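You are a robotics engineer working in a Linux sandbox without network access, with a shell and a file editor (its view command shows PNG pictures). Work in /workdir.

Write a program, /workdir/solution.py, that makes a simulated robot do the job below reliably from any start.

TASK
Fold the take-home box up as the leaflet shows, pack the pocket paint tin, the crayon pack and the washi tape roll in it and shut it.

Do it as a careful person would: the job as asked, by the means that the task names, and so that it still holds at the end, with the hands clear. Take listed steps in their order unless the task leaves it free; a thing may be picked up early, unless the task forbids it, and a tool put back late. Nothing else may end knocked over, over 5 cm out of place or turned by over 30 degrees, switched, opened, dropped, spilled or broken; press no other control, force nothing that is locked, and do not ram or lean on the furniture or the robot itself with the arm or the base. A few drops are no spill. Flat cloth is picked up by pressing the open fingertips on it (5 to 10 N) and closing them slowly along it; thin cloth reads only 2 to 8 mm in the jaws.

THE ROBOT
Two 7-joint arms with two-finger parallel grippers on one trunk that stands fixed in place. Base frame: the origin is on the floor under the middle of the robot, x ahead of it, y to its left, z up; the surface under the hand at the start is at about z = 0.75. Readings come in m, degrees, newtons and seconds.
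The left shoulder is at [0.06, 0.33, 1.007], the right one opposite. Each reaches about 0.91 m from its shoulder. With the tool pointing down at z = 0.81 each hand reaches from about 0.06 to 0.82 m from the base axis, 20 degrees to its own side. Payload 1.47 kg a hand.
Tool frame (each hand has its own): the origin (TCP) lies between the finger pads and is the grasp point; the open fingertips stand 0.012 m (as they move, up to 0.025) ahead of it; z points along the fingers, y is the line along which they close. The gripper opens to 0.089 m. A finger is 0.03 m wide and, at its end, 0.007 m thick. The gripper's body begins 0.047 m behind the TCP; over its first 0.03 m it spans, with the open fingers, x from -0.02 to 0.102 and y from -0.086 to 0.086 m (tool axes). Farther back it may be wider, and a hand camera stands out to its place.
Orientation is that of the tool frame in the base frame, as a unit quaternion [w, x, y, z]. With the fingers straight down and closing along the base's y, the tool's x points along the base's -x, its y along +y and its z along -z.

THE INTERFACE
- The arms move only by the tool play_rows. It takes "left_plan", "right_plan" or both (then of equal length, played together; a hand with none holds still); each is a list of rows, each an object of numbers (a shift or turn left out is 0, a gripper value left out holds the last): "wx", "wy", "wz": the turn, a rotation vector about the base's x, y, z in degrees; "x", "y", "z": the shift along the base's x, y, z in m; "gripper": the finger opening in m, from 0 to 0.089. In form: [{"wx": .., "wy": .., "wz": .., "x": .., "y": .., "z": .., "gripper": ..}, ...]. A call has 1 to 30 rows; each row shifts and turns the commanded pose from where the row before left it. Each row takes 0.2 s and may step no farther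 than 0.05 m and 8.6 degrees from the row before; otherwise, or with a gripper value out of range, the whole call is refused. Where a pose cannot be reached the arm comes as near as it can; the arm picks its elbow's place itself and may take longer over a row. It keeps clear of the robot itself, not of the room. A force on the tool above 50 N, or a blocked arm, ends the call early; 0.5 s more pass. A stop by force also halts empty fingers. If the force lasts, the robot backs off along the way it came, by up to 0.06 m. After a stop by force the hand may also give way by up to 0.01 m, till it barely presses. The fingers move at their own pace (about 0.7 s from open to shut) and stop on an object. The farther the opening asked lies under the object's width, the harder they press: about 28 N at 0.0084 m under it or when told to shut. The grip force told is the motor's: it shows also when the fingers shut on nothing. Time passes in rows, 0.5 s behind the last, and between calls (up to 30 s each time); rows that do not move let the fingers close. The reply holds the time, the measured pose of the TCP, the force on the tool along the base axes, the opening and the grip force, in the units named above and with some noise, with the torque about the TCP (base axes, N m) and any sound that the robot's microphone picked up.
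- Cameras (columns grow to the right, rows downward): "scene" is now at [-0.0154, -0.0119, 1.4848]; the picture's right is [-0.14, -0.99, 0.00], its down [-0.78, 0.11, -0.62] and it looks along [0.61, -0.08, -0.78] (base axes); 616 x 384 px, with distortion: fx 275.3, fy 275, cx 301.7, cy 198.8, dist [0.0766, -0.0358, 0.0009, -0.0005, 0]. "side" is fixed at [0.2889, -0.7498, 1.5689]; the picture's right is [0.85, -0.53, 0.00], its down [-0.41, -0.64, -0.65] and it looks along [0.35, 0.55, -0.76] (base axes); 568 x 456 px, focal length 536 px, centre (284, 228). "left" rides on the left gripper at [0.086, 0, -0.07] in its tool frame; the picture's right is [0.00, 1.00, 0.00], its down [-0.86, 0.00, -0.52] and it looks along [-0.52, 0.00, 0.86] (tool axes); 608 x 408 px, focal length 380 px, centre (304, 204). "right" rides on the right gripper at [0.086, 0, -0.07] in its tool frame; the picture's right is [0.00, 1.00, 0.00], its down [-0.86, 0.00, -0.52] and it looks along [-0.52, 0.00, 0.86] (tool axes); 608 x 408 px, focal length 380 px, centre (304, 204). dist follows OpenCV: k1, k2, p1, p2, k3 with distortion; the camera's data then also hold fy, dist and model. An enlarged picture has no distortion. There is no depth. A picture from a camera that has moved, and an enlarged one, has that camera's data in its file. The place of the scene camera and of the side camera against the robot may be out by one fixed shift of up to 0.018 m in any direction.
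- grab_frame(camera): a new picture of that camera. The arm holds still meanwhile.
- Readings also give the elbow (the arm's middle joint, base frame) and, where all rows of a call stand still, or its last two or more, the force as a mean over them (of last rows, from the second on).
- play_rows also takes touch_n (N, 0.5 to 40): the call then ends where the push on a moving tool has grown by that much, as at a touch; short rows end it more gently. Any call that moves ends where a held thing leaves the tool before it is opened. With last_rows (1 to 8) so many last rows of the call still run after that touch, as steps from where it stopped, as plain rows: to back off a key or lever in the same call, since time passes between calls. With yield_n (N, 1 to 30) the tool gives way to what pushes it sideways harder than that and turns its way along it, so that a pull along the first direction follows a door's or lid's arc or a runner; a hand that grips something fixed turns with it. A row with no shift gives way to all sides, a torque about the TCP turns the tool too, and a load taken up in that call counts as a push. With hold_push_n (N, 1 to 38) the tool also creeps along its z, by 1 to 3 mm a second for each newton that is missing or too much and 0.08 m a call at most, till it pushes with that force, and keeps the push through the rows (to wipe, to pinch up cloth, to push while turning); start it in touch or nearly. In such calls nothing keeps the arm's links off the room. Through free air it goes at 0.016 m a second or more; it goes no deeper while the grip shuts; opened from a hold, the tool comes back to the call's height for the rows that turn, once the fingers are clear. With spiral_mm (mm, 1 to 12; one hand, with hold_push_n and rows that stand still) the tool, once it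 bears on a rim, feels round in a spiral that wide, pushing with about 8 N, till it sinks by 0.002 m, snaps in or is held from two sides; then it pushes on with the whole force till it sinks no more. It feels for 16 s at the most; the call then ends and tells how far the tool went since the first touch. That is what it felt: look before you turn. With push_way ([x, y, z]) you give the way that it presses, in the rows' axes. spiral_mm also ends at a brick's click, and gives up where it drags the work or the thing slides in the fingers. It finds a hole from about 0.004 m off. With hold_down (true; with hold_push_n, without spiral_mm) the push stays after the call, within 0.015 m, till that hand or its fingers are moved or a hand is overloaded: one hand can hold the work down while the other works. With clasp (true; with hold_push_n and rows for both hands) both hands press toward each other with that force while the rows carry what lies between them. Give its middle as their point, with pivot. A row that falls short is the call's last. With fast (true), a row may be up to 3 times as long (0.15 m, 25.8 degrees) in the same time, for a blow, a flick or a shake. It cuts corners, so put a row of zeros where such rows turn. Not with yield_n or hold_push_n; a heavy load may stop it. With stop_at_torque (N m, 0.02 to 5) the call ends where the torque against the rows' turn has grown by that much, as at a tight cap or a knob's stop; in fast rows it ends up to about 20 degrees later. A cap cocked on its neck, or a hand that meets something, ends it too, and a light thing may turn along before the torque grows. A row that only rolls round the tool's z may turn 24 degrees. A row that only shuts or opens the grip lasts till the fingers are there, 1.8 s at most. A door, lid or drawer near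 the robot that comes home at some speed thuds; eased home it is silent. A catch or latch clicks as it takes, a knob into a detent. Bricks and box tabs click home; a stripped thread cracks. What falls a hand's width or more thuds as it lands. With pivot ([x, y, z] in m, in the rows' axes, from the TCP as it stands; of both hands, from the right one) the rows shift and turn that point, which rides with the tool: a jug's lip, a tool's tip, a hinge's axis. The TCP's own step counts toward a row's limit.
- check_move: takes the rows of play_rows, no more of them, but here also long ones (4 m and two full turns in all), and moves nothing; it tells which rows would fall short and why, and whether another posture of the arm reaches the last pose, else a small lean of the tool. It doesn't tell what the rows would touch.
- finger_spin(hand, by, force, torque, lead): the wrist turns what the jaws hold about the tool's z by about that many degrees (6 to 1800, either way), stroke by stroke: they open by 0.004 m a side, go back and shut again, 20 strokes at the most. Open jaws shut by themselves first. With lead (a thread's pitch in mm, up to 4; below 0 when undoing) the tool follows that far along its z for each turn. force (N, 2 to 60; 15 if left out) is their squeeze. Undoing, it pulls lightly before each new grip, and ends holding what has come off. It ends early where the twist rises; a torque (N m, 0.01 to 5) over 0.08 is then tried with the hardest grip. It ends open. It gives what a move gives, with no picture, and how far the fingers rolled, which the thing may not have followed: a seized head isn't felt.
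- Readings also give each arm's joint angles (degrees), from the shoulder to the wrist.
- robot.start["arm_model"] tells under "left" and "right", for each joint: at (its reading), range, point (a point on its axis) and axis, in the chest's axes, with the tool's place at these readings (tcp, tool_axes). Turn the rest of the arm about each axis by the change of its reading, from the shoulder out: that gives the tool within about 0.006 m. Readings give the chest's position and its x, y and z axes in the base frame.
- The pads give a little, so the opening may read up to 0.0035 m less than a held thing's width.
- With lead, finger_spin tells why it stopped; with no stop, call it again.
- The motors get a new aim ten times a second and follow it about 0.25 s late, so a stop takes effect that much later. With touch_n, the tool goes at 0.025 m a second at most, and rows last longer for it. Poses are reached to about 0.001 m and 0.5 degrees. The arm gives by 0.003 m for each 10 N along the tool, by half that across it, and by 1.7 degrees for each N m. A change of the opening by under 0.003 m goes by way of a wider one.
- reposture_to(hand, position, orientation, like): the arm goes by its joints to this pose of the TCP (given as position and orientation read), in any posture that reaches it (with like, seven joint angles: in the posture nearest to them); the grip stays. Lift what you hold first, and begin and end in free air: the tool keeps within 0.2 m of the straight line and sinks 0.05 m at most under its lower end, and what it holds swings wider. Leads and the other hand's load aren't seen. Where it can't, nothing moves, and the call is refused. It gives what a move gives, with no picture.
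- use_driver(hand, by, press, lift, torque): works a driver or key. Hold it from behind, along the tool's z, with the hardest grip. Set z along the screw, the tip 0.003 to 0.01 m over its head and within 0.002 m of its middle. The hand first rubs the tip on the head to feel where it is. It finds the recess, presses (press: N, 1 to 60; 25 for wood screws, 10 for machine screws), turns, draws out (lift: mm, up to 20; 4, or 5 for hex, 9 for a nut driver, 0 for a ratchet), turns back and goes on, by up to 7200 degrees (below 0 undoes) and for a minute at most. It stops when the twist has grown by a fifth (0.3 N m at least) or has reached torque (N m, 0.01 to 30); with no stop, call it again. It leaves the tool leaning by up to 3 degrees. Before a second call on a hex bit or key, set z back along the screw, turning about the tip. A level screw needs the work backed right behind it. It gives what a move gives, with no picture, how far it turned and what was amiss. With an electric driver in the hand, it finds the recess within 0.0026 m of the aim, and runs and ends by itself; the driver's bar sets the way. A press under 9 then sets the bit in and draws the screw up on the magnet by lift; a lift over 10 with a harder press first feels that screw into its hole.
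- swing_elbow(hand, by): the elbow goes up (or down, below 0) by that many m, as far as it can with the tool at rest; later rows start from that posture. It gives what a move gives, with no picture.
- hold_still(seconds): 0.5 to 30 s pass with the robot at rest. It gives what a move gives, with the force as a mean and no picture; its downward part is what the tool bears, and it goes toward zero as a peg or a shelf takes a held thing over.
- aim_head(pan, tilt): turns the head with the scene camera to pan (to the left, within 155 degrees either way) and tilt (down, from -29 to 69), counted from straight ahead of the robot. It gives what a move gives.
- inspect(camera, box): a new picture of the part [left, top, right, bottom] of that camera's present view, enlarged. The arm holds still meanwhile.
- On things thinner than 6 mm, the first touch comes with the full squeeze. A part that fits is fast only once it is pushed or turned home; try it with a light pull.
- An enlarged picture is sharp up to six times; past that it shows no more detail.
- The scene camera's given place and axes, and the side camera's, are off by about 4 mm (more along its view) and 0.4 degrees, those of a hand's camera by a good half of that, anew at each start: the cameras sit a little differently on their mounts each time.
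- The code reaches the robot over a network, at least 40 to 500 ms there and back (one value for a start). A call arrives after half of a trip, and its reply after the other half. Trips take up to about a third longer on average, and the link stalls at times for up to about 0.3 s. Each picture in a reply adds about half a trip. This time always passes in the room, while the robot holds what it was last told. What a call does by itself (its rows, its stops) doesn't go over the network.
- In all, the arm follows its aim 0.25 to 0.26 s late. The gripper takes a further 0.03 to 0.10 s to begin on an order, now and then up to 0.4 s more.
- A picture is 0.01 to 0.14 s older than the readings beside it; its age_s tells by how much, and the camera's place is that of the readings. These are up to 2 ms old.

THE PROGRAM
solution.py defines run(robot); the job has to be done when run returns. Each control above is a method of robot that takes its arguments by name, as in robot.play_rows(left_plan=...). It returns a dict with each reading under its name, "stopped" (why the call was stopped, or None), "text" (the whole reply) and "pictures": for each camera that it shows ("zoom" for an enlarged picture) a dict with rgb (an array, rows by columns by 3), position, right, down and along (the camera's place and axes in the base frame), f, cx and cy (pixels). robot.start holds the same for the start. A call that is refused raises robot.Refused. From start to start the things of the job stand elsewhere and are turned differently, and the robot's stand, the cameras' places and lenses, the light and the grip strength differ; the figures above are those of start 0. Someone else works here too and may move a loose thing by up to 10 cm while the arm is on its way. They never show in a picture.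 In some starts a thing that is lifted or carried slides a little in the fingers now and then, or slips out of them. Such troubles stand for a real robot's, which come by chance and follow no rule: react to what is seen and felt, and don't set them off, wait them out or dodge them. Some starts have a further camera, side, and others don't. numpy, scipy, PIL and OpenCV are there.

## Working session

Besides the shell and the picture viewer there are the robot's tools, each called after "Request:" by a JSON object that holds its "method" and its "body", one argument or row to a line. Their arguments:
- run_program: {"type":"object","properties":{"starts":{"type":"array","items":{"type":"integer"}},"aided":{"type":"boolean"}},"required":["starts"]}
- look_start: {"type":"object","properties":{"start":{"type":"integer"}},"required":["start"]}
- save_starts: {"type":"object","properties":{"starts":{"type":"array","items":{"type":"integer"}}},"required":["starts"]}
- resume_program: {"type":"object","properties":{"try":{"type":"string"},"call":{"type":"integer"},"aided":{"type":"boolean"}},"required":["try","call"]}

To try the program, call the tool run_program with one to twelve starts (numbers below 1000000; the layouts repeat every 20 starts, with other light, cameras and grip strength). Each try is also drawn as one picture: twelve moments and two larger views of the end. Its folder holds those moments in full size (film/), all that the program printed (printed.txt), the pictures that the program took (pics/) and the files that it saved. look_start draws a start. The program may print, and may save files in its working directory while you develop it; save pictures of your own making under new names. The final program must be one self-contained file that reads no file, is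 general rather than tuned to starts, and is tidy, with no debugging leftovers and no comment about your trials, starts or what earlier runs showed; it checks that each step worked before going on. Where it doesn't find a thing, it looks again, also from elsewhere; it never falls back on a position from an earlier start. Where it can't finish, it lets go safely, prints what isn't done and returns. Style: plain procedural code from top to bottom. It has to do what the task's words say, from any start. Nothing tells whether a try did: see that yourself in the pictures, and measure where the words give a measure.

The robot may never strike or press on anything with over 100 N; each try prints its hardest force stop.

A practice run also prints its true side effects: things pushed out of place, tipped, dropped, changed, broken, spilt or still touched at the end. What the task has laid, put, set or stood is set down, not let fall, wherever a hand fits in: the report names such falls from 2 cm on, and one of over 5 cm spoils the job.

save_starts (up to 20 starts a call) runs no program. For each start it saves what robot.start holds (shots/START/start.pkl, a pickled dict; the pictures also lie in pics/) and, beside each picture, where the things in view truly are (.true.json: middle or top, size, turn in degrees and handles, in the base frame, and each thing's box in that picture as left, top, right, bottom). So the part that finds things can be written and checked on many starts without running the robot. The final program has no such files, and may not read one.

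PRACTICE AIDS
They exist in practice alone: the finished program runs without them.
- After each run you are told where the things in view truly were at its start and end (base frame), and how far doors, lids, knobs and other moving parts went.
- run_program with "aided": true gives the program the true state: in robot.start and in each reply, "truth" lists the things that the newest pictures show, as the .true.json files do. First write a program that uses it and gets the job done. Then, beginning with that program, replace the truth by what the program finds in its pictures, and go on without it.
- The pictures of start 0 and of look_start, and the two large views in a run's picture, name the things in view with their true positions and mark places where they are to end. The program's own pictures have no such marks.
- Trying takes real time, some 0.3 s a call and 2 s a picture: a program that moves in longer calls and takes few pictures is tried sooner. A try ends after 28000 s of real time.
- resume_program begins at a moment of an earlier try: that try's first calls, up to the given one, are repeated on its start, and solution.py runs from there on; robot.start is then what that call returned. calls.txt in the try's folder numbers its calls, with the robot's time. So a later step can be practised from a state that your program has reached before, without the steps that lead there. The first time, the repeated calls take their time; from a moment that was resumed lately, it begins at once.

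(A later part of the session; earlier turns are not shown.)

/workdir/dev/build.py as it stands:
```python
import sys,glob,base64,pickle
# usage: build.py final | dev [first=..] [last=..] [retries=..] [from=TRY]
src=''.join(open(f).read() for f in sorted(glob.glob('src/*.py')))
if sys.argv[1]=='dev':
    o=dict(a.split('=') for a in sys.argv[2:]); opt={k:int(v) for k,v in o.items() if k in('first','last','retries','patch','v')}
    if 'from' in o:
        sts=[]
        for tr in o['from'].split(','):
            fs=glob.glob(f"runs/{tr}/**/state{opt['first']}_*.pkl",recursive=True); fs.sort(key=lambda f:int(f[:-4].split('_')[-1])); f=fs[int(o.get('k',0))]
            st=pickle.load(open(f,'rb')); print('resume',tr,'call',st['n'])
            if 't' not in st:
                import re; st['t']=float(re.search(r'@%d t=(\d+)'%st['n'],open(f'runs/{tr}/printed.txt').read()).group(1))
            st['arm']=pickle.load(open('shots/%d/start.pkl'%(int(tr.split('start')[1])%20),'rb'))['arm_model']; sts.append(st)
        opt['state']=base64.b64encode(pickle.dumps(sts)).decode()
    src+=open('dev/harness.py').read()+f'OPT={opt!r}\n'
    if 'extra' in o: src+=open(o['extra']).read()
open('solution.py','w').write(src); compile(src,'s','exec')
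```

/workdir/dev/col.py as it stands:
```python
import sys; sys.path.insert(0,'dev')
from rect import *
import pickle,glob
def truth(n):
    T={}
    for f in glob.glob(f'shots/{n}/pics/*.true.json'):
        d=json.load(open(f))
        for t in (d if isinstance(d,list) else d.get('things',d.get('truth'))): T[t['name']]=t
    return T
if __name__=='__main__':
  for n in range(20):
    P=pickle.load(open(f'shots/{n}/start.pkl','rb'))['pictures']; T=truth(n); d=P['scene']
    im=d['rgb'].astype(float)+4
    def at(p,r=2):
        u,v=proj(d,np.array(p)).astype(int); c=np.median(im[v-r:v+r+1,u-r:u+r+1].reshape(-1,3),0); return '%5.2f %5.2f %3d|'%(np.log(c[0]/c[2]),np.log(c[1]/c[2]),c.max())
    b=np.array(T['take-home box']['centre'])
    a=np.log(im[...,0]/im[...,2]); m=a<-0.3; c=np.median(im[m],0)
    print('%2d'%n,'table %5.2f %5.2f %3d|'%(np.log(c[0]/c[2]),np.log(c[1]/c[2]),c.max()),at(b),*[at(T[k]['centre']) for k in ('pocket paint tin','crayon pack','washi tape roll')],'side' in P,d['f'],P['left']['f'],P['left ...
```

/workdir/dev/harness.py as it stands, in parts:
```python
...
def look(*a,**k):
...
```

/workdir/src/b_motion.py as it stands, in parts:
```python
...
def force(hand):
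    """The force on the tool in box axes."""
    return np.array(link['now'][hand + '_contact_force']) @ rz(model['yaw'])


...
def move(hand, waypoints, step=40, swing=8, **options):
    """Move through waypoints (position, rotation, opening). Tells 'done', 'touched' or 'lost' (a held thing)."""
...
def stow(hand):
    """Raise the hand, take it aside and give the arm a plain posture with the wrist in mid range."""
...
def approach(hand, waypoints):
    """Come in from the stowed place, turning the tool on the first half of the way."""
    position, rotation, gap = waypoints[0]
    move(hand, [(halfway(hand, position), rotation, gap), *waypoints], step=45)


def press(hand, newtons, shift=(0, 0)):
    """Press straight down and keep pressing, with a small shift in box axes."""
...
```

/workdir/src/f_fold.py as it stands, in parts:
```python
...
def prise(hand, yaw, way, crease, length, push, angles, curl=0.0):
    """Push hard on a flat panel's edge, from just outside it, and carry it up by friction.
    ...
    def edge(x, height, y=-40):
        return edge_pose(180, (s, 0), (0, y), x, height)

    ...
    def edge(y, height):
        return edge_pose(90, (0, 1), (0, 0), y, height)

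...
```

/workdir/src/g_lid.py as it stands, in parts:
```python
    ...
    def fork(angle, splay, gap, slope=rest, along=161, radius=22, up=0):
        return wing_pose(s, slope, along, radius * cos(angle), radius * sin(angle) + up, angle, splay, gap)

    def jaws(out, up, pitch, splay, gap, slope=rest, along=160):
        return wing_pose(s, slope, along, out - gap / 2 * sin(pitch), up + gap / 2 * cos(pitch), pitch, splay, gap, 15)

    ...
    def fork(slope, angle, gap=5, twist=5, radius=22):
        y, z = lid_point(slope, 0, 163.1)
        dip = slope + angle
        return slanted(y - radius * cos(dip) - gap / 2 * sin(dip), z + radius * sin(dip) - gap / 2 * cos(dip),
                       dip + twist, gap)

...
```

```bash
cd /workdir; ls runs/078_start23/pics | head -12; ls runs/078_start51/pics | head; ls runs/078_start28/pics | tr '\n' ' ' | cut -c1-900; cat dev/off.py; cat dev/mont.py
```

```text
000_left.json
000_left.png
000_right.json
000_right.png
000_scene.json
000_scene.png
000_side.json
000_side.png
012_scene.json
012_scene.png
015_right.json
015_right.png
000_left.json
000_left.png
000_right.json
000_right.png
000_scene.json
000_scene.png
000_side.json
000_side.png
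013_scene.json
013_scene.png
000_left.json 000_left.png 000_right.json 000_right.png 000_scene.json 000_scene.png 000_side.json 000_side.png 012_scene.json 012_scene.png 015_right.json 015_right.png 019_right.json 019_right.png 023_right.json 023_right.png 029_zoom.json 029_zoom.png 030_scene.json 030_scene.png 031_zoom.json 031_zoom.png 032_zoom.json 032_zoom.png 033_zoom.json 033_zoom.png 034_scene.json 034_scene.png 038_left.json 038_left.png 048_zoom.json 048_zoom.png 051_left.json 051_left.png 061_zoom.json 061_zoom.png 065_left.json 065_left.png 075_zoom.json 075_zoom.png 079_left.json 079_left.png 089_zoom.json 089_zoom.png 090_zoom.json 090_zoom.png 091_zoom.json 091_zoom.png 092_zoom.json 092_zoom.png 093_zoom.json 093_zoom.png 094_zoom.json 094_zoom.png 095_zoom.json 095_zoom.png 096_zoom.json 096_zoom.png 097_zoom.json 097_zoom.png 099_zoom.json 099_zoom.png 102_left.json 102_left.png 106_left.json 106_le
import sys,glob,json,pickle,time; sys.path.insert(0,'dev')
import numpy as np
from PIL import Image
np.set_printoptions(precision=2,suppress=True,linewidth=200)
for f in sorted(glob.glob('src/[a-y]_*.py')): exec(compile(open(f).read(),f,'exec'))
from col import truth
def loadpic(p,cam):
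    d=json.load(open(p+'.json')); d['rgb']=np.array(Image.open(p+'.png').convert('RGB')); return sort_colours(d,cam)
def truepose(T):
    names={'base':'','front wall':' front wall','back wall':' back wall','far side':' left side','near side':' right side','lid':' lid','wall top':' wall top'}
    A=[];B=[]
    for k,v in names.items():
        t=T.get('take-home box'+v)
        if t:
            o=np.array(PANELS[k][3]); A.append((o.max(0)+o.min(0))/2); B.append(np.array(t['centre'][:2])*1000)
    A=np.array(A);B=np.array(B); a=A-A.mean(0); b=B-B.mean(0)
    y=np.degrees(np.arctan2((a[:,0]*b[:,1]-a[:,1]*b[:,0]).sum(),(a*b).sum()))
    return np.array([*(B.mean(0)-rz(y)[:2,:2]@A.mean(0)),y])
def draw(shot,span=4):
    im=shot['rgb'].copy(); flat,n,found,good=match_rim(shot,span); px=rim_pixels(shot,model,flat)
    for p,g in zip(px,good):
        if 0<=p[0]<im.shape[1]-1 and 0<=p[1]<im.shape[0]-1: im[int(round(p[1])),int(round(p[0]))]=(0,255,0) if g else (255,0,0)
    return im
def reset():
    model.clear(); model.update({k:0.0 for k in PANELS},x=500.0,y=-100.0,yaw=0.0); model.update({(c,i):0.0 for c in ('scene','right') for i in range(6)})
import sys
from PIL import Image, ImageDraw
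out=sys.argv[1]; cols=int(sys.argv[2]); sc=float(sys.argv[3]); fs=sys.argv[4:]
ims=[Image.open(f).convert('RGB') for f in fs]
ims=[i.resize((int(i.width*sc),int(i.height*sc)),Image.LANCZOS) for i in ims]
w=max(i.width for i in ims); h=max(i.height for i in ims)
W=Image.new('RGB',(w*cols,h*((len(ims)+cols-1)//cols)))
for k,i in enumerate(ims):
    ImageDraw.Draw(i).text((3,3),fs[k].split('/')[-1],fill=(255,255,0)); W.paste(i,((k%cols)*w,(k//cols)*h))
W.save(out)
```

```bash
cd /workdir; ls runs/078_start23/pics/*.png | head -12 | tail -8; ls runs/078_start51/pics/*.png | head -8 | tail -4; python dev/mont.py pics/m.png 3 0.8 $(ls runs/078_start23/pics/*.png | head -9 | tail -5) $(ls runs/078_start51/pics/*.png | head -5 | tail -1) runs/078_start28/pics/{033_zoom,038_left,051_left,089_zoom,102_left,106_left}.png
```

```text
runs/078_start23/pics/012_scene.png
runs/078_start23/pics/015_right.png
runs/078_start23/pics/019_right.png
runs/078_start23/pics/023_right.png
runs/078_start23/pics/029_zoom.png
runs/078_start23/pics/032_scene.png
runs/078_start23/pics/035_right.png
runs/078_start23/pics/039_right.png
runs/078_start51/pics/013_scene.png
runs/078_start51/pics/015_scene.png
runs/078_start51/pics/017_scene.png
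runs/078_start51/pics/019_scene.png
```

View /workdir/pics/m.png

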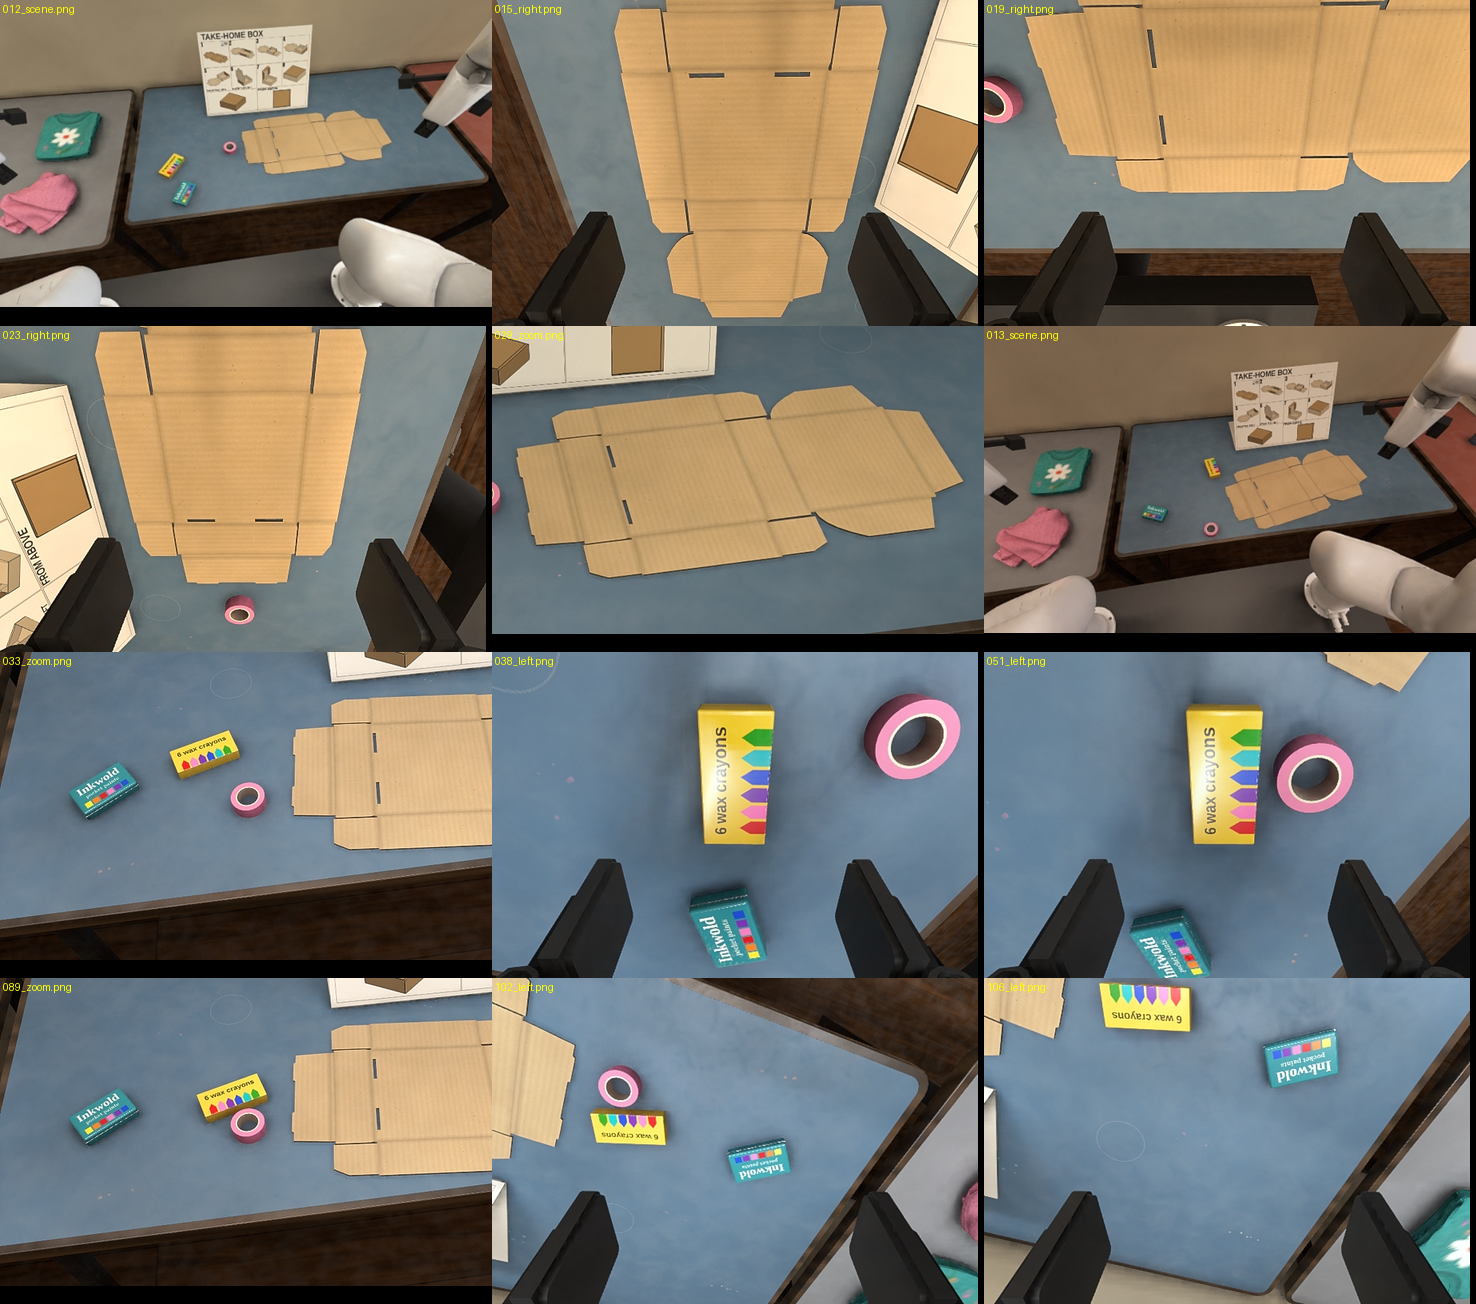

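```bash
cd /workdir; for s in 27 32 33 35; do echo == $s; grep -n "bend_front" runs/078_start$s/trace.txt | head -1 | cut -d: -f2 | cut -d' ' -f1 | { read a; dev/ts 078_start$s $((a+1)) $((a+26)) | sed -E 's/fold_front\.//; s/bend_front[.:]//; s/ g0[0-9./]*//' | cut -c1-110; }; done
```

```text
== 27
208 prise:850 L[-0.3 219.8 7.1] F[0 1 0]
209 prise:854 L[0.7 211.6 0.8] F[-0 8 2]
210 prise:859 L[0.7 211.5 0.8] F[-0 11 2]
211 prise:864 L[-1.3 178.6 63 ] F[-1 1 1] B=7 C=-2
212 990 L[-0.3 221.3 47.8] F[-1 -0 -0]
213 991 L[0.4 221.1 4.3] F[-1 0 0]
214 992 L[0.6 180.6 48 ] F[-7 11 19] B=16 C=51
215 993 L[0.2 129.9 32.3] F[-1 3 2] A=6 B=27 C=113
216 994 L[1.8 199.4 42.7] F[0 -0 0] A=1 B=12 C=57
218 999 L[1.1 189.5 4.4] F[1 0 1]
219 prise:850 L[-0.2 165.3 4.4] F[1 2 1] B=14 C=72
220 prise:854 L[0.4 161.4 1 ] F[-2 15 4] B=16 C=76
221 prise:859 L[0.5 161.2 0.9] F[-2 13 4]
222 prise:864 L[0.7 147.9 35.3] F[-1 12 6] A=36 C=60
223 1001 L[0.3 113 36 ] F[1 2 1] A=78 B=14 C=56 sF=81 sN=85 efF=87 efN=88
224 1002 L[-1 174.1 45 ] F[-1 0 0] A=36 B=12 efF=82 efN=83
226 1006 L[1.9 189.2 69.8] F[0 0 0]
227 roll_front:1011 L[1.2 154.9 47.8] F[1 0 0] g45.6/0
228 roll_front:1012 L[-0.5 85.7 59.4] F[0 1 2] g47.1/2 A=71 C=65 efF=85 efN=86
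229 roll_front:1015 L[0.4 66.8 59.1] F[-2 2 2] g56.9/1 A=89 C=58 efF=89 efN=89
230 roll_front:1015 L[0.6 66 51.5] F[-1 0 2] g53.2/0 B=15 C=72
231 roll_front:1015 L[0.9 65.4 43.2] F[1 1 2] g50.8/1 B=17 C=84
232 roll_front:1015 L[0.5 64.2 41.8] F[-0 -4 3] g55.5/5  LOST A=86 C=89
233 roll_front:1015 L[0.8 65.7 39.8] F[2 0 1] g46.7/0  LOST A=88 C=92
== 32
166 prise:850 L[-0.4 222.3 6.7] F[1 -1 -0]
167 prise:854 L[0.5 212.7 1.3] F[-2 7 3]
168 prise:859 L[0.5 212.7 1.3] F[-2 12 4]
169 prise:864 L[-0.4 179.3 62.2] F[-0 -0 -0] B=7 C=-2
170 990 L[0.2 222.8 45.8] F[-1 -0 -0]
171 991 L[-0.9 222.2 3.7] F[-0 -0 -0]
172 992 L[0.6 177.4 40.4] F[-1 4 1] A=4 B=25 C=43
173 993 L[0.2 130.1 30.7] F[-0 2 1] B=27 C=115
174 994 L[0.2 199.9 43.2] F[1 1 -0] A=1 B=12 C=58
176 999 L[0.1 190.2 5.1] F[-1 1 0]
177 prise:850 L[0.5 165.5 5.8] F[0 1 0] B=15 C=72
178 prise:854 L[0.8 162.4 0.8] F[-4 17 5] B=16 C=77
179 prise:859 L[1 162.1 0.7] F[-2 14 7]
180 prise:859 L[1 162.1 0.7] F[-2 14 5]
181 prise:864 L[1.2 148.8 35.5] F[-0 11 6] A=36 C=61
182 1001 L[0.1 113.4 35.7] F[2 2 1] A=78 B=14 C=59 sN=84 efN=88
183 1002 L[1.3 174.1 46.5] F[1 -0 0] A=38 efN=84
185 1006 L[-0.3 188.3 69.2] F[-0 1 -1]
186 roll_front:1011 L[0.5 153.7 47.8] F[-0 0 0] g45.9/0
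187 roll_front:1012 L[0.4 85.2 58.9] F[0 3 2] g47.4/2 A=73 C=65 efN=86
188 roll_front:1015 L[0.5 66.7 59 ] F[0 2 -1] g57.1/2 A=90 C=59 efN=90
189 roll_front:1015 L[0.6 65.4 52.3] F[0 2 2] g53.6/1 C=68
190 roll_front:1015 L[0.5 65.1 43.6] F[-0 1 0] g51.7/1 B=16 C=83
191 roll_front:1015 L[0.2 65.9 39.8] F[-0 0 2] g50.0/1  LOST A=88 B=18 C=90
== 33
188 prise:850 L[-0.1 221.4 6.3] F[0 -0 0]
189 prise:854 L[-0.3 213.5 1.1] F[-0 5 2]
190 prise:859 L[-0.1 213.3 1.1] F[-3 11 5]
191 prise:864 L[-0.4 180.2 62.3] F[1 -0 0] B=8
192 990 L[-0.6 223.2 46.5] F[-0 -1 0]
193 991 L[-1.1 222.1 3.2] F[0 0 0]
194 992 L[0.3 178 41.3] F[0 2 1] A=6 B=52 C=12
195 993 L[1.6 130.2 32.1] F[-0 4 1] B=124 C=10
196 994 L[0.3 199.8 41.1] F[-0 1 -0] A=1 B=61 C=1
198 999 L[1 191 6.2] F[-1 0 -0]
199 prise:850 L[1.4 167.5 6.4] F[0 2 0] B=77
200 prise:854 L[0 157.5 0.8] F[-1 7 3] B=89
201 prise:859 L[-0 157.3 0.8] F[-2 13 5] B=91
202 prise:859 L[-0 157.4 0.8] F[-0 13 5]
203 prise:864 L[-0.2 141.4 35.5] F[1 8 4] A=44 B=68
204 1001 L[0.1 113.8 36.6] F[2 3 0] A=80 B=62 efF=87 efN=88
205 1002 L[-0.2 174.5 45.2] F[-0 -1 1] A=37 efF=84 efN=84
207 1006 L[-0.7 188 69.1] F[0 0 -0]
208 roll_front:1011 L[-0.3 153.9 47.8] F[0 -0 0] g45.6/0
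209 roll_front:1012 L[0.2 86.7 57.8] F[0 3 0] g47.2/0 A=72 B=70 sN=82 efN=86
210 roll_front:1015 L[0.9 68.7 58.4] F[-2 4 0] g57.1/2 A=88 B=62 efF=100 efN=98
211 roll_front:1015 L[1.8 65.1 51.4] F[-0 2 3] g53.8/2 A=91 B=70 C=6 sF=84 sN=84 efF=105 efN=104
212 roll_front:1015 L[2.1 65.2 47 ] F[-3 4 8] g51.5/3 C=17 sF=86
213 roll_front:1015 L[0.7 66.8 37.5] F[0 1 1] g46.9/0  LOST A=90 B=86 C=20 sF=90 sN=90 efF=96 efN=96
== 35
198 prise:850 L[-0.7 224.5 9.1] F[0 -1 1]
199 prise:854 L[-0.8 212.8 2.4] F[-0 4 1]
200 prise:859 L[-0.9 212.6 2.4] F[1 12 2]
201 prise:864 L[-2.3 179.7 63 ] F[-1 -0 1] B=6 C=-2
202 990 L[-1.6 223.5 47.2] F[0 0 1]
203 991 L[-2 222.9 4.4] F[-1 -0 -0]
204 992 L[-0.4 180.4 43.4] F[1 3 0] A=3 B=35 C=30
205 993 L[0.1 130.3 32.3] F[-1 2 2] A=5 B=109 C=27
206 994 L[-1 201.3 42.6] F[-0 -0 0] A=1 B=54 C=13
208 999 L[-0.6 192.2 7.6] F[1 1 -0]
209 prise:850 L[-0.7 167.8 7.8] F[-0 1 0] B=65 C=15
210 prise:854 L[-0.4 157.8 1 ] F[-1 6 2] B=77
211 prise:859 L[-0.3 156.9 1.3] F[2 10 2] B=83
212 prise:859 L[-0.1 156.5 1.7] F[-1 11 1] B=87
213 prise:859 L[-0.1 156.4 1.4] F[1 12 2] C=14
214 prise:864 L[-0.9 139.9 37.3] F[1 7 3] A=44 B=61
215 1001 L[0.1 115.9 37.8] F[-1 3 1] A=76 B=54 sF=84 efF=87 efN=87
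216 1002 L[-1.4 177 45.5] F[-1 0 0] A=35 efF=83 efN=84
218 1006 L[-0.5 191.2 69.8] F[-0 1 1]
219 roll_front:1011 L[-0.8 154.8 49.7] F[-0 1 0] g45.6/0
220 roll_front:1012 L[0 87 60.2] F[1 3 1] g48.1/1 A=71 B=58 sN=82 efF=86 efN=86
221 roll_front:1015 L[-0.5 70 60.3] F[1 3 -1] g56.5/2 A=85 B=54 efF=90 efN=90
222 roll_front:1015 L[0 67.1 53 ] F[0 1 3] g53.9/1 A=88 B=56 C=23 efF=94 efN=94
223 roll_front:1015 L[-0.3 66.7 45.1] F[-2 1 2] g50.5/0 B=72 sF=86 sN=86
```

```bash
cd /workdir; for s in 25 30; do echo == $s; grep -A6 '^#10' runs/078_start$s/looks.txt | cut -c1-120| head -12; a=$(grep -m1 '^#10' runs/078_start$s/looks.txt | sed -E 's/.*@([0-9]+).*/\1/'); dev/ts 078_start$s $((a+1)) $((a+11)) | cut -c1-110; done; echo; grep -h "prise:864" runs/07[38]*/trace.txt | grep bend_front | grep -v "A=[34]" | sed -E 's/.*L\[/L[/; s/R\[.*\/[0-9]+//' | tr '\n' ';'
```

```text
== 25
#10 fold the far wing @335 t=587
  L336 (465,-103,0.9) e(-1.7,1.2,-0.1)
  L345 (464,-104,0.4) e(-2.0,1.1,-0.2) lid=7 wF=12/66 !wF=12/66
  L357 (461,-100,0.9) e(-2.0,1.1,-0.2) lid=7/10 wF=68/65 wN=88/90
#10 fold the far wing @357 t=630
  L358 (461,-101,0.9) e(-1.9,1.0,-0.2)
  L364 (462,-101,0.8) e(-2.0,1.2,-0.2)
  L377 (462,-102,0.7) e(-2.0,1.0,-0.2) lid=11/13 wF=93
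#11 fold the flap @377 t=667
  L378 (462,-101,0.6) e(-2.1,1.1,-0.2)
  L391 (463,-101,0.7) e(-1.5,1.5,-0.3) bk=21/20 fl=56
337 approach:247 R[98.5 -223.2 86.4] F[0 0 -0] g70.1/0
338 fold_wing:1141 R[99.2 -224.2 85.3] F[-1 0 0] g4.7/2
339 grip:199 R[99.3 -224.1 85.5] F[-1 -0 -0] g4.7/3
340 fold_wing:1143 R[68.1 -173.7 137.6] F[4 1 1] g4.2/20 bk=36 lid=24 wF=114
341 fold_wing:1143 R[63.4 -177.6 137.1] F[5 -2 1] g5.0/20 lid=21 wF=129
342 fold_wing:1145 R[82.6 -217.4 104.1] F[-2 -4 3] g3.0/19 bk=27 lid=8 wF=72
343 fold_wing:1146 R[82.5 -217.9 103.6] F[-0 0 0] g30.0/0 bk=21 wF=66
344 fold_wing:1147 R[119 -234.4 141.4] F[-1 0 1] g38.0/0
346 grip:199 R[122.3 -236.8 144.4] F[0 -0 0] g68.1/0
== 30
#10 fold the far wing @288 t=537
  L289 (484,-93,1.7) e(-1.5,1.8,-0.1)
  L298 (483,-94,1.2) e(-1.7,1.5,-0.1) lid=4 wF=0/66 !wF=0/66
  L310 (480,-91,1.7) e(-1.8,1.5,0.0) lid=4/7 wF=69/66 wN=84/86
#10 fold the far wing @310 t=581
  L311 (480,-91,1.7) e(-1.8,1.5,0.0)
  L318 (481,-91,1.6) e(-1.6,1.9,-0.1)
  L331 (481,-92,1.4) e(-1.7,2.1,-0.1) lid=8/10 wF=91
#11 fold the flap @331 t=623
  L333 (481,-92,1.4) e(-1.7,1.6,-0.1)
  L344 (481,-91,1.2) e(-1.5,2.1,0.0) bk=26/25 fl=59
290 approach:247 R[99.8 -213.9 101.1] F[0 0 0] g70.7/0
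291 fold_wing:1141 R[99.7 -214.4 100.1] F[-1 -2 -0] g2.6/18 bk=37
292 grip:199 R[99.7 -214.5 99.9] F[-0 -2 0] g2.6/18
293 fold_wing:1143 R[68 -173.3 137.8] F[4 1 -1] g4.0/18 bk=39 lid=19 wF=114
294 fold_wing:1143 R[63.5 -177.9 136.3] F[2 -3 2] g4.6/18 lid=17 wF=129
295 fold_wing:1145 R[82.7 -206.3 116 ] F[-3 -5 3] g3.3/18 bk=35 lid=5 wF=72
296 fold_wing:1146 R[83.9 -201.7 116.8] F[0 1 1] g29.8/0 bk=26 wF=66
297 fold_wing:1147 R[118.9 -217.5 156.6] F[1 0 -0] g37.8/0
299 grip:199 R[122.7 -219.4 159.5] F[0 -1 0] g67.8/0

L[ -2.6 178.9  59.7] F[-0. -0. -0.] g0.1/20  B=8;L[ -2.2 178.3  62.3] F[ 0. -1. -0.] g0.1/22  B=6 C=-2;L[ -1.3 178.6  63. ] F[-1.  1.  1.] g0.0/22  B=7 C=-2;L[ -2.  177.   62.3] F[-1. -0.  1.] g0.0/18  B=7;L[ -1.6 175.8  62. ] F[ 0. -0. -0.] g0.1/17  B=9;L[ -0.4 179.3  62.2] F[-0. -0. -0.] g0.0/23  B=7 C=-2;L[ -0.4 180.2  62.3] F[ 1. -0.  0.] g0.2/21  B=8;L[ -2.3 179.7  63. ] F[-1. -0.  1.] g0.0/22  B=6 C=-2;L[  0.7 181.   62.7] F[-1. -1.  0.] g0.0/22  B=6 C=2;
```

```bash
cd /workdir; cat > dev/ed.py <<'EOF'
import glob
def rep(*R):
    for a,b in zip(R[::2],R[1::2]):
        n=0
        for p in glob.glob('/workdir/src/*.py'):
            s=open(p).read()
            if a in s:
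                assert s.count(a)==1,('twice',a); open(p,'w').write(s.replace(a,b)); n+=1
        assert n==1,(n,a)
EOF
PYTHONPATH=dev python - <<'EOF'
from ed import rep
rep('''            prise('left', 90, (0, 1), (0, 86.6), 111.4, 12, range(2, 37, 2), curl=0.2)
            move('left', [edge(207, 45)], step=15)
''','''            # The first time, the edge only comes clear of the table; the second time, the finger gets well behind it.
            for curl in (0.2, 0.3):
                prise('left', 90, (0, 1), (0, 86.6), 111.4, 12, range(2, 37, 2), curl)
                move('left', [edge(207, 45)], step=15)
''',
'''        move('right', [fork(72, 40, 30, along=210, radius=80), jaws(35, 20, 20, 10, 38, along=200)])
        look(''','''        move('right', [fork(72, 40, 30, along=210, radius=80)])
        stow('right')
        look(''',
'''    else:
        approach('right', [jaws(35, 110, 20, 10, 38, along=200), jaws(35, 20, 20, 10, 38, along=200)])
    lifted = rest + 15
''','''    lifted = rest + 15
    approach('right', [jaws(35, 110, 20, 10, 38, along=200), jaws(35, 20, 20, 10, 38, along=200)])
''')
EOF
python dev/build.py dev first=7 last=7 retries=0 from=078_start27,078_start32,078_start35
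```

```text
resume 078_start27 call 202
resume 078_start32 call 161
resume 078_start35 call 192
```

Request:
{"method": "resume_program", "body": {
  "try": "078_start27",
  "call": 202,
  "aided": true
}}

```text
start 27: the program ran to its end; ended at 497 s after 61 calls; force stops 1, the hardest at 50 N; side effects: kit box is still touched; picture: runs/079_start27/film.png
truly, at the start (base frame, m): take-home box middle [0.469, -0.135, 0.751], turned 164.0 degrees; pocket paint tin middle [0.474, 0.206, 0.759], turned 72.0 degrees; take-home box inside top [0.469, -0.136, 0.753], turned 164.0 degrees; crayon pack middle [0.673, 0.221, 0.759], turned 165.0 degrees; washi tape roll middle [0.373, 0.113, 0.759], turned 45.0 degrees; take-home box right side middle [0.365, -0.104, 0.751], turned to -0.0 degrees (shut 90.0, open 0.0); take-home box front wall middle [0.501, -0.026, 0.751], turned to -0.0 degrees (shut 90.0, open 0.0); take-home box right front ear middle [0.397, 0.004, 0.751], turned to -0.0 degrees (shut 90.0, open 0.0); take-home box wall top middle [0.509, 0.003, 0.751], turned to -0.0 degrees (shut 90.0, open 0.0); take-home box left side middle [0.573, -0.165, 0.751], turned to -0.0 degrees (shut 90.0, open 0.0); take-home box back wall middle [0.438, -0.243, 0.751], turned to -0.0 degrees (shut 90.0, open 0.0); take-home box inner wall middle [0.517, 0.031, 0.751], turned to -0.0 degrees (shut 90.0, open 0.0); take-home box left front ear middle [0.604, -0.057, 0.751], turned to -0.0 degrees (shut 90.0, open 0.0); take-home box right back ear middle [0.334, -0.213, 0.751], turned to 0.0 degrees (shut 90.0, open 0.0); take-home box left back ear middle [0.542, -0.273, 0.751], turned to 0.0 degrees (shut 90.0, open 0.0); take-home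 box lid middle [0.408, -0.347, 0.751], turned to 0.0 degrees (shut 90.0, open 0.0)
truly, at the end (base frame, m): take-home box middle [0.456, -0.114, 0.751], turned -179.0 degrees; pocket paint tin middle [0.474, 0.206, 0.759], turned 72.0 degrees; take-home box inside top [0.456, -0.116, 0.753], turned -179.0 degrees; crayon pack middle [0.673, 0.221, 0.759], turned 165.0 degrees; washi tape roll middle [0.352, 0.155, 0.759], turned 46.0 degrees; take-home box right back ear middle [0.405, -0.2, 0.778], turned to 87.8 degrees (shut 90.0, open 0.0); take-home box left back ear middle [0.51, -0.198, 0.778], turned to 86.6 degrees (shut 90.0, open 0.0); take-home box back wall middle [0.458, -0.228, 0.752], turned to 0.3 degrees (shut 90.0, open 0.0); take-home box right side middle [0.374, -0.116, 0.778], turned to 89.9 degrees (shut 90.0, open 0.0); take-home box left side middle [0.537, -0.113, 0.778], turned to 89.7 degrees (shut 90.0, open 0.0); take-home box inner wall middle [0.454, -0.035, 0.778], turned to 85.8 degrees (shut 90.0, open 0.0); take-home box wall top middle [0.454, -0.031, 0.804], turned to 93.5 degrees (shut 90.0, open 0.0); take-home box front wall middle [0.454, -0.028, 0.778], turned to 89.5 degrees (shut 90.0, open 0.0); take-home box right front ear middle [0.402, -0.032, 0.778], turned to 89.6 degrees (shut 90.0, open 0.0); take-home box left front ear middle [0.506, -0.03, 0.778], turned to 89.6 degrees (shut 90.0, open 0.0); take-home box lid middle [0.46, -0.336, 0.752], turned to -0.3 degrees (shut 90.0, open 0.0)
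truly, parts that move: take-home box right side turns from 90 (shut) to 0 (open) degrees: -0 at the start, -0 to 160.3 on the way, 89.9 at the end; take-home box front wall turns from 90 (shut) to 0 (open) degrees: -0 at the start, -0 to 90.6 on the way, 89.5 at the end; take-home box right front ear turns from 90 (shut) to 0 (open) degrees: -0 at the start, -75.1 to 156.2 on the way, 89.6 at the end; take-home box wall top turns from 90 (shut) to 0 (open) degrees: -0 at the start, -0 to 121.8 on the way, 93.5 at the end; take-home box left side turns from 90 (shut) to 0 (open) degrees: -0 at the start, -0 to 157.7 on the way, 89.7 at the end; take-home box back wall turns from 90 (shut) to 0 (open) degrees: -0 at the start, -0.1 to 0.3 on the way, 0.3 at the end; take-home box inner wall turns from 90 (shut) to 0 (open) degrees: -0 at the start, -1.9 to 109.1 on the way, 85.8 at the end; take-home box left front ear turns from 90 (shut) to 0 (open) degrees: -0 at the start, -64.4 to 155.8 on the way, 89.6 at the end
The box is folded, packed and shut.
```

Request:
{"method": "resume_program", "body": {
  "try": "078_start32",
  "call": 161,
  "aided": true
}}

```text
start 32: the program ran to its end; ended at 448 s after 59 calls; force stops 0; side effects: kit box is still touched; picture: runs/080_start32/film.png
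truly, at the start (base frame, m): take-home box middle [0.452, -0.082, 0.751], turned -166.0 degrees; pocket paint tin middle [0.487, 0.203, 0.759], turned 154.0 degrees; take-home box inside top [0.453, -0.084, 0.753], turned -166.0 degrees; crayon pack middle [0.686, 0.113, 0.759], turned -118.0 degrees; washi tape roll middle [0.363, 0.16, 0.759], turned -82.0 degrees; take-home box back wall middle [0.481, -0.192, 0.751], turned to -0.0 degrees (shut 90.0, open 0.0); take-home box right side middle [0.348, -0.109, 0.751], turned to -0.0 degrees (shut 90.0, open 0.0); take-home box right back ear middle [0.376, -0.218, 0.751], turned to 0.0 degrees (shut 90.0, open 0.0); take-home box inner wall middle [0.409, 0.085, 0.751], turned to -0.0 degrees (shut 90.0, open 0.0); take-home box left side middle [0.557, -0.055, 0.751], turned to -0.0 degrees (shut 90.0, open 0.0); take-home box left back ear middle [0.585, -0.164, 0.751], turned to 0.0 degrees (shut 90.0, open 0.0); take-home box wall top middle [0.417, 0.057, 0.751], turned to -0.0 degrees (shut 90.0, open 0.0); take-home box lid middle [0.508, -0.296, 0.751], turned to 0.0 degrees (shut 90.0, open 0.0); take-home box front wall middle [0.424, 0.028, 0.751], turned to -0.0 degrees (shut 90.0, open 0.0); take-home box right lid wing middle [0.414, -0.324, 0.751], turned to 0.0 degrees (shut 90.0, open 0.0); take-home box right front ear middle [0.32, 0.0, 0.751], turned to -0.0 degrees (shut 90.0, open 0.0)
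truly, at the end (base frame, m): take-home box middle [0.442, -0.119, 0.751], turned -178.0 degrees; pocket paint tin middle [0.487, 0.203, 0.759], turned 154.0 degrees; take-home box inside top [0.442, -0.121, 0.753], turned -178.0 degrees; crayon pack middle [0.686, 0.113, 0.759], turned -118.0 degrees; washi tape roll middle [0.363, 0.16, 0.759], turned -82.0 degrees; take-home box left back ear middle [0.497, -0.203, 0.778], turned to 86.3 degrees (shut 90.0, open 0.0); take-home box right back ear middle [0.392, -0.206, 0.778], turned to 86.7 degrees (shut 90.0, open 0.0); take-home box back wall middle [0.446, -0.233, 0.752], turned to 0.2 degrees (shut 90.0, open 0.0); take-home box left side middle [0.524, -0.117, 0.778], turned to 89.7 degrees (shut 90.0, open 0.0); take-home box right side middle [0.361, -0.122, 0.778], turned to 89.7 degrees (shut 90.0, open 0.0); take-home box inner wall middle [0.44, -0.04, 0.778], turned to 85.5 degrees (shut 90.0, open 0.0); take-home box wall top middle [0.44, -0.036, 0.804], turned to 93.7 degrees (shut 90.0, open 0.0); take-home box front wall middle [0.44, -0.033, 0.778], turned to 89.5 degrees (shut 90.0, open 0.0); take-home box left front ear middle [0.492, -0.035, 0.778], turned to 89.6 degrees (shut 90.0, open 0.0); take-home box right front ear middle [0.388, -0.038, 0.778], turned to 89.6 degrees (shut 90.0, open 0.0); take-home box lid middle [0.449, -0.341, 0.752], turned to -0.3 degrees (shut 90.0, open 0.0)
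truly, parts that move: take-home box back wall turns from 90 (shut) to 0 (open) degrees: -0 at the start, -0.1 to 0.2 on the way, 0.2 at the end; take-home box right side turns from 90 (shut) to 0 (open) degrees: -0 at the start, -0 to 160.1 on the way, 89.7 at the end; take-home box right back ear turns from 90 (shut) to 0 (open) degrees: 0 at the start, -74.4 to 163.4 on the way, 86.7 at the end; take-home box inner wall turns from 90 (shut) to 0 (open) degrees: -0 at the start, -1.6 to 109.3 on the way, 85.5 at the end; take-home box left side turns from 90 (shut) to 0 (open) degrees: -0 at the start, -0 to 157 on the way, 89.7 at the end; take-home box left back ear turns from 90 (shut) to 0 (open) degrees: 0 at the start, -62.3 to 163.2 on the way, 86.3 at the end; take-home box wall top turns from 90 (shut) to 0 (open) degrees: -0 at the start, -0 to 123.6 on the way, 93.7 at the end; take-home box lid turns from 90 (shut) to 0 (open) degrees: 0 at the start, -0.3 to 0.1 on the way, -0.3 at the end
The box is folded, packed and shut.
```

```bash
cd /workdir; for d in runs/079* runs/080*; do echo == $d; dev/ts $(basename $d) 0 999 | grep -E "bend_front" | sed -E 's/fold_front\.//; s/bend_front[.:]//; s/ g0[0-9./]*//' | cut -c1-100 | head -16; done
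```

```text
== runs/079_start27
212 992 L[-0.7 221.6 48.1] F[-1 -1 0]
218 992 L[-0.7 220.2 46.9] F[-0 1 -0] A=-0 B=18 C=0
219 993 L[-1.2 220.2 3.5] F[0 -0 1]
220 994 L[0.2 177.1 43.5] F[-1 4 2] A=4 B=53 C=12
221 995 L[-0.4 128.7 33.1] F[1 3 1] B=122 C=10
222 996 L[-0.6 200.8 42.2] F[0 0 1] A=1 B=61 C=1
224 1001 L[-0.7 190.3 7.9] F[0 -0 1]
230 1003 L[1.2 114.1 36.8] F[2 3 1] A=76 B=61 C=1 sF=81 sN=85 efF=87 efN=88
231 1004 L[0.2 173.4 46.4] F[1 0 -0] A=36 efF=82 efN=83
233 1008 L[0.4 188.8 70.1] F[-1 -1 0]
== runs/080_start32
172 992 L[-0.3 221.8 45.9] F[0 -0 0]
177 992 L[-0.1 221.3 45.7] F[0 -0 -0] A=0 B=16 C=-0
178 993 L[1 221.4 3.5] F[0 1 0]
179 994 L[0.9 178.2 40.8] F[1 3 2] A=4 B=53 C=12
180 995 L[-0.2 129.8 32.3] F[1 2 1] A=6 B=124 C=10
181 996 L[0.9 199.2 41.5] F[0 -0 0] A=1 B=63 C=1
183 1001 L[1.2 189.9 4.2] F[-1 1 0]
190 1003 L[-0.5 114.7 34.9] F[0 2 0] A=78 B=63 sN=84 efN=88
191 1004 L[-0.3 174.5 43.9] F[-0 -0 -0] A=37 efN=84
193 1008 L[-0.1 190.4 68 ] F[1 0 0]
```

```bash
cd /workdir; grep -n "force on the tool passed" runs/078_start22/trace.txt | cut -d: -f2 | cut -d' ' -f1; grep -A9 -m1 '^#2' runs/078_start22/looks.txt | cut -c1-100;  a=$(grep -m1 "force on the tool passed" runs/078_start22/trace.txt | cut -d' ' -f1); dev/tr 078_start22 $((a-3)) $a; for s in 22 25 27 29; do grep "force on the tool passed" runs/078_start$s/trace.txt | cut -c1-190; done; grep -E "joint angles" runs/078_start25/stops.txt
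```

```text
109
134
159
212
#2 fold the first side @83 t=147
  L84 (533,-231,15.9) e(-0.3,-1.3,-0.1)
  L91 (536,-234,15.8) e(-0.2,-1.2,-0.2)
  L103 (536,-234,15.9) e(-0.2,-1.1,-0.1) sN=19/19
  L120 (556,-226,17.9) e(0.3,-1.1,-0.2) sN=78/79 efN=-11 ebN=-15/-1 !ebN=-15/-1
#2 fold the first side @120 t=216
  L121 (556,-226,17.9) e(0.1,-1.0,-0.2) efN=-2 ebN=-2/-1
  L128 (559,-231,17.8) e(-0.4,-1.1,-0.0)
  L145 (559,-231,18.0) e(-0.4,-1.0,0.1) efN=-10 ebN=-14/-1 !ebN=-14/-1
#2 fold the first side @145 t=266
106 brace.press:253 L[0.4 50.3 3.7] F[1 -0 18] g0.2/19
107 fold_side.approach:247 R[-161.2 -43 89.2] F[-0 1 0] g0.0/19 L[0.4 50.3 3.7] F[2 -0 18] g0.2/20
108 fold_side:889 R[-157.1 -40.4 3.6] F[-0 0 0] g0.0/20 L[0.4 50.3 3.7] F[2 -0 19] g0.2/20
109 fold_side:890 R[-50.6 -41.2 38.7] F[-2 0 4] g0.0/18 L[2 51.1 5.3] F[-2 2 2] g0.2/0  row 23 (left hand): the force on the tool passed sN=136 efN=-4 ebN=-4
109 t200 _run_code.fold_side:890 R[-50.6 -41.2  38.7] F[-2.  0.  4.] g0.0/18 L[ 2.  51.1  5.3] F[-2.  2.  2.] g0.2/0 STOP stopped in row 23 (left hand): the force on the tool passed  sN=136 
134 t249 _run_code.fold_side:890 R[-51.9 -40.   42.7] F[ 2. -0.  5.] g0.0/18 L[-0.6 54.8  4.8] F[-0. -1.  3.] g0.1/0 STOP stopped in row 23 (left hand): the force on the tool passed  sN=130
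159 t299 _run_code.fold_side:890 R[-51.8 -40.7  43.2] F[ 3. -1.  6.] g0.0/18 STOP stopped in row 22 (left hand): the force on the tool passed  sN=130
212 t400 hold.press:253 L[ 4.5 50.8  4.2] F[-1.  1.  3.] g0.0/0 STOP stopped in row 5 (left hand): the force on the tool passed i
95 t154 _run_code.fold_side:890 R[-51.9 -37.9  38.8] F[-1. -0.  3.] g0.0/22 STOP stopped in row 24 (left hand): the force on the tool passed  sN=135 efN=-2 ebN=-2
72 t128 _run_code.fold_side:890 R[-50.8 -38.6  35.6] F[-2.  1.  4.] g0.1/22 STOP stopped in row 24 (left hand): the force on the tool passed  sN=138 efN=-8 ebN=-8
84 t135 _run_code.fold_side:890 R[-47.8 -38.7  41.1] F[2. 0. 5.] g0.2/16 STOP stopped in row 24 (left hand): the force on the tool passed  sN=133
left_joint angles: [6.4, 32.8, 32.0, 121.3, 11.4, 12.7, 28.9]
right_joint angles: [-25.7, 15.8, 49.9, 131.7, -17.8, 41.8, 29.1]
```

```bash
cd /workdir; PYTHONPATH=dev python - <<'EOF'
from ed import rep
rep('''    move('right', [edge(x, z) for x, z in ((129, 3), (124, 10), (119, 18), (110, 27), (97, 34), (81, 38), (55, 40),
                                           (36, 38), (18, 21))], step=7)
''','''    move('right', [edge(x, z) for x, z in ((129, 3), (124, 10), (119, 18), (110, 27), (97, 34), (81, 38), (55, 40),
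                                           (42, 39))], step=7)
    # From here on the ears bear on the flat walls and lift the base, so the holding hand needs time to give way.
    move('right', [edge(36, 38), edge(18, 21)], step=1.8)
''')
EOF
python dev/build.py dev first=2 last=2 retries=0 from=078_start22,078_start25
```

```text
resume 078_start22 call 83
resume 078_start25 call 69
```

Request:
{"method": "resume_program", "body": {
  "try": "078_start22",
  "call": 83,
  "aided": true
}}

```text
start 22: the program ran to its end; ended at 217 s after 37 calls; force stops 0; side effects: kit box is still touched; picture: runs/081_start22/film.png
truly, at the start (base frame, m): take-home box middle [0.533, -0.229, 0.751], turned -164.0 degrees; pocket paint tin middle [0.55, 0.133, 0.759], turned -97.0 degrees; take-home box inside top [0.533, -0.231, 0.753], turned -164.0 degrees; crayon pack middle [0.7, -0.055, 0.759], turned -79.0 degrees; washi tape roll middle [0.468, 0.024, 0.759], turned -5.0 degrees; take-home box right side middle [0.429, -0.259, 0.751], turned to -0.0 degrees (shut 90.0, open 0.0); take-home box right front ear middle [0.398, -0.151, 0.751], turned to -0.0 degrees (shut 90.0, open 0.0); take-home box front wall middle [0.502, -0.121, 0.751], turned to -0.0 degrees (shut 90.0, open 0.0); take-home box right back ear middle [0.46, -0.367, 0.751], turned to 0.0 degrees (shut 90.0, open 0.0); take-home box wall top middle [0.493, -0.092, 0.751], turned to -0.0 degrees (shut 90.0, open 0.0); take-home box back wall middle [0.564, -0.338, 0.751], turned to -0.0 degrees (shut 90.0, open 0.0); take-home box inner wall middle [0.485, -0.063, 0.751], turned to -0.0 degrees (shut 90.0, open 0.0); take-home box left side middle [0.637, -0.2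, 0.751], turned to -0.0 degrees (shut 90.0, open 0.0); take-home box left front ear middle [0.606, -0.091, 0.751], turned to -0.0 degrees (shut 90.0, open 0.0); take-home box left back ear middle [0.668, -0.308, 0.751], turned to 0.0 degrees (shut 90.0, open 0.0); take-home box right lid wing middle [0.501, -0.472, 0.751], turned to 0.0 degrees (shut 90.0, open 0.0)
truly, at the end (base frame, m): take-home box middle [0.536, -0.231, 0.751], turned -163.0 degrees; pocket paint tin middle [0.551, 0.26, 0.759], turned -97.0 degrees; take-home box inside top [0.536, -0.233, 0.753], turned -163.0 degrees; crayon pack middle [0.689, 0.183, 0.759], turned -78.0 degrees; washi tape roll middle [0.448, 0.226, 0.759], turned -5.0 degrees; take-home box front wall middle [0.503, -0.122, 0.751], turned to 0.0 degrees (shut 90.0, open 0.0); take-home box wall top middle [0.494, -0.094, 0.752], turned to -0.0 degrees (shut 90.0, open 0.0); take-home box right side middle [0.456, -0.255, 0.778], turned to 87.4 degrees (shut 90.0, open 0.0); take-home box right front ear middle [0.41, -0.156, 0.777], turned to -33.0 degrees (shut 90.0, open 0.0); take-home box inner wall middle [0.486, -0.066, 0.752], turned to -0.0 degrees (shut 90.0, open 0.0); take-home box left front ear middle [0.607, -0.092, 0.752], turned to 0.0 degrees (shut 90.0, open 0.0); take-home box left side middle [0.639, -0.2, 0.752], turned to 0.1 degrees (shut 90.0, open 0.0); take-home box back wall middle [0.568, -0.34, 0.752], turned to 0.0 degrees (shut 90.0, open 0.0); take-home box right back ear middle [0.472, -0.363, 0.777], turned to -32.9 degrees (shut 90.0, open 0.0); take-home box left back ear middle [0.671, -0.308, 0.752], turned to 0.0 degrees (shut 90.0, open 0.0); take-home box lid middle [0.599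, -0.443, 0.752], turned to -0.1 degrees (shut 90.0, open 0.0)
truly, parts that move: take-home box right side turns from 90 (shut) to 0 (open) degrees: -0 at the start, -0 to 158.7 on the way, 87.4 at the end; take-home box right front ear turns from 90 (shut) to 0 (open) degrees: -0 at the start, -70.1 to -0 on the way, -33 at the end; take-home box front wall turns from 90 (shut) to 0 (open) degrees: -0 at the start, -0 to -0 on the way, 0 at the end; take-home box right back ear turns from 90 (shut) to 0 (open) degrees: 0 at the start, -70.1 to 0.1 on the way, -32.9 at the end; take-home box wall top turns from 90 (shut) to 0 (open) degrees: -0 at the start, -0 to -0 on the way, -0 at the end; take-home box back wall turns from 90 (shut) to 0 (open) degrees: -0 at the start, -0 to 0.1 on the way, 0 at the end; take-home box inner wall turns from 90 (shut) to 0 (open) degrees: -0 at the start, -0 to -0 on the way, -0 at the end; take-home box left side turns from 90 (shut) to 0 (open) degrees: -0 at the start, -0 to 0.1 on the way, 0.1 at the end
The box is folded, packed and shut.
```

```bash
cd /workdir; dev/tr 081_start22 100 130 | cut -c1-150
```

```text
102 fold_side.stow:233 R[-268.8 -201.4 265.4] F[-1 0 -1] g0.0/19 L[0.6 49.6 3.3] F[7 -0 27] g0.0/19
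104 fold_side.stow:239 R[-269.5 -200.9 265.5] F[-0 -1 -1] g0.0/20 L[0.5 49.6 3.3] F[5 -1 28] g0.0/19
106 brace.press:253 L[0.3 49.8 3.6] F[5 -5 17] g0.0/20
107 brace.press:253 L[0.2 49.8 3.5] F[2 2 20] g0.0/20
108 brace.press:253 L[0.2 49.8 3.5] F[1 -0 18] g0.0/19
109 fold_side.approach:247 R[-160.9 -39.3 90.8] F[1 -0 1] g0.0/20 L[0.2 49.8 3.5] F[1 -1 19] g0.0/19
110 fold_side:889 R[-157.5 -39.3 4.9] F[0 -0 0] g0.0/20 L[0.2 49.8 3.5] F[1 0 18] g0.0/19
111 fold_side:890 R[-59.7 -39.3 38.5] F[-5 0 1] g0.0/18 L[1 50.1 3.5] F[2 -0 18] g0.0/20 sN=136 efN=-2 ebN=-2
112 fold_side:893 R[-33.3 -39.3 27.2] F[-5 -1 10] g0.0/18 L[1.1 50.2 3.5] F[2 -1 19] g0.0/19 sN=152 efN=-47 ebN=-47
113 fold_side:897 R[-30.4 -39.3 21.9] F[-4 0 8] g0.0/18 L[1 50.2 3.5] F[2 -2 18] g0.0/19 sN=159 efN=-70 ebN=-70
114 fold_side:898 R[-125.6 -38.6 111.7] F[-0 -0 0] g0.0/19 L[1 50.2 3.5] F[2 -1 18] g0.0/19 sN=87 efN=-33 ebN=-33
117 fold_side.stow:233 R[-269.1 -200.9 265.4] F[1 -0 -1] g0.0/19 L[1 50.2 3.5] F[3 0 18] g0.0/20
119 fold_side.stow:239 R[-269.2 -200.4 265.4] F[0 -0 -1] g0.0/19 L[0.9 50.2 3.5] F[2 -1 18] g0.0/19
```

```bash
cd /workdir; PYTHONPATH=dev python - <<'EOF'
from ed import rep
rep("(55, 40),\n                                           (42, 39))], step=7)","(52, 40))],\n         step=7)",
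"    lifted = rest + 15\n","    lifted = rest + (15 if s > 0 else 6)\n",
"        press(hand, newtons)\n    brace","        press(hand, newtons / 2)\n    brace",
"    for _ in range(3):\n        miss = force(hand)[:2] - sideways","    for _ in range(4):\n        miss = force(hand)[:2] - sideways")
EOF
python dev/build.py dev first=9 last=10 retries=0 from=078_start66
```

```text
resume 078_start66 call 268
```

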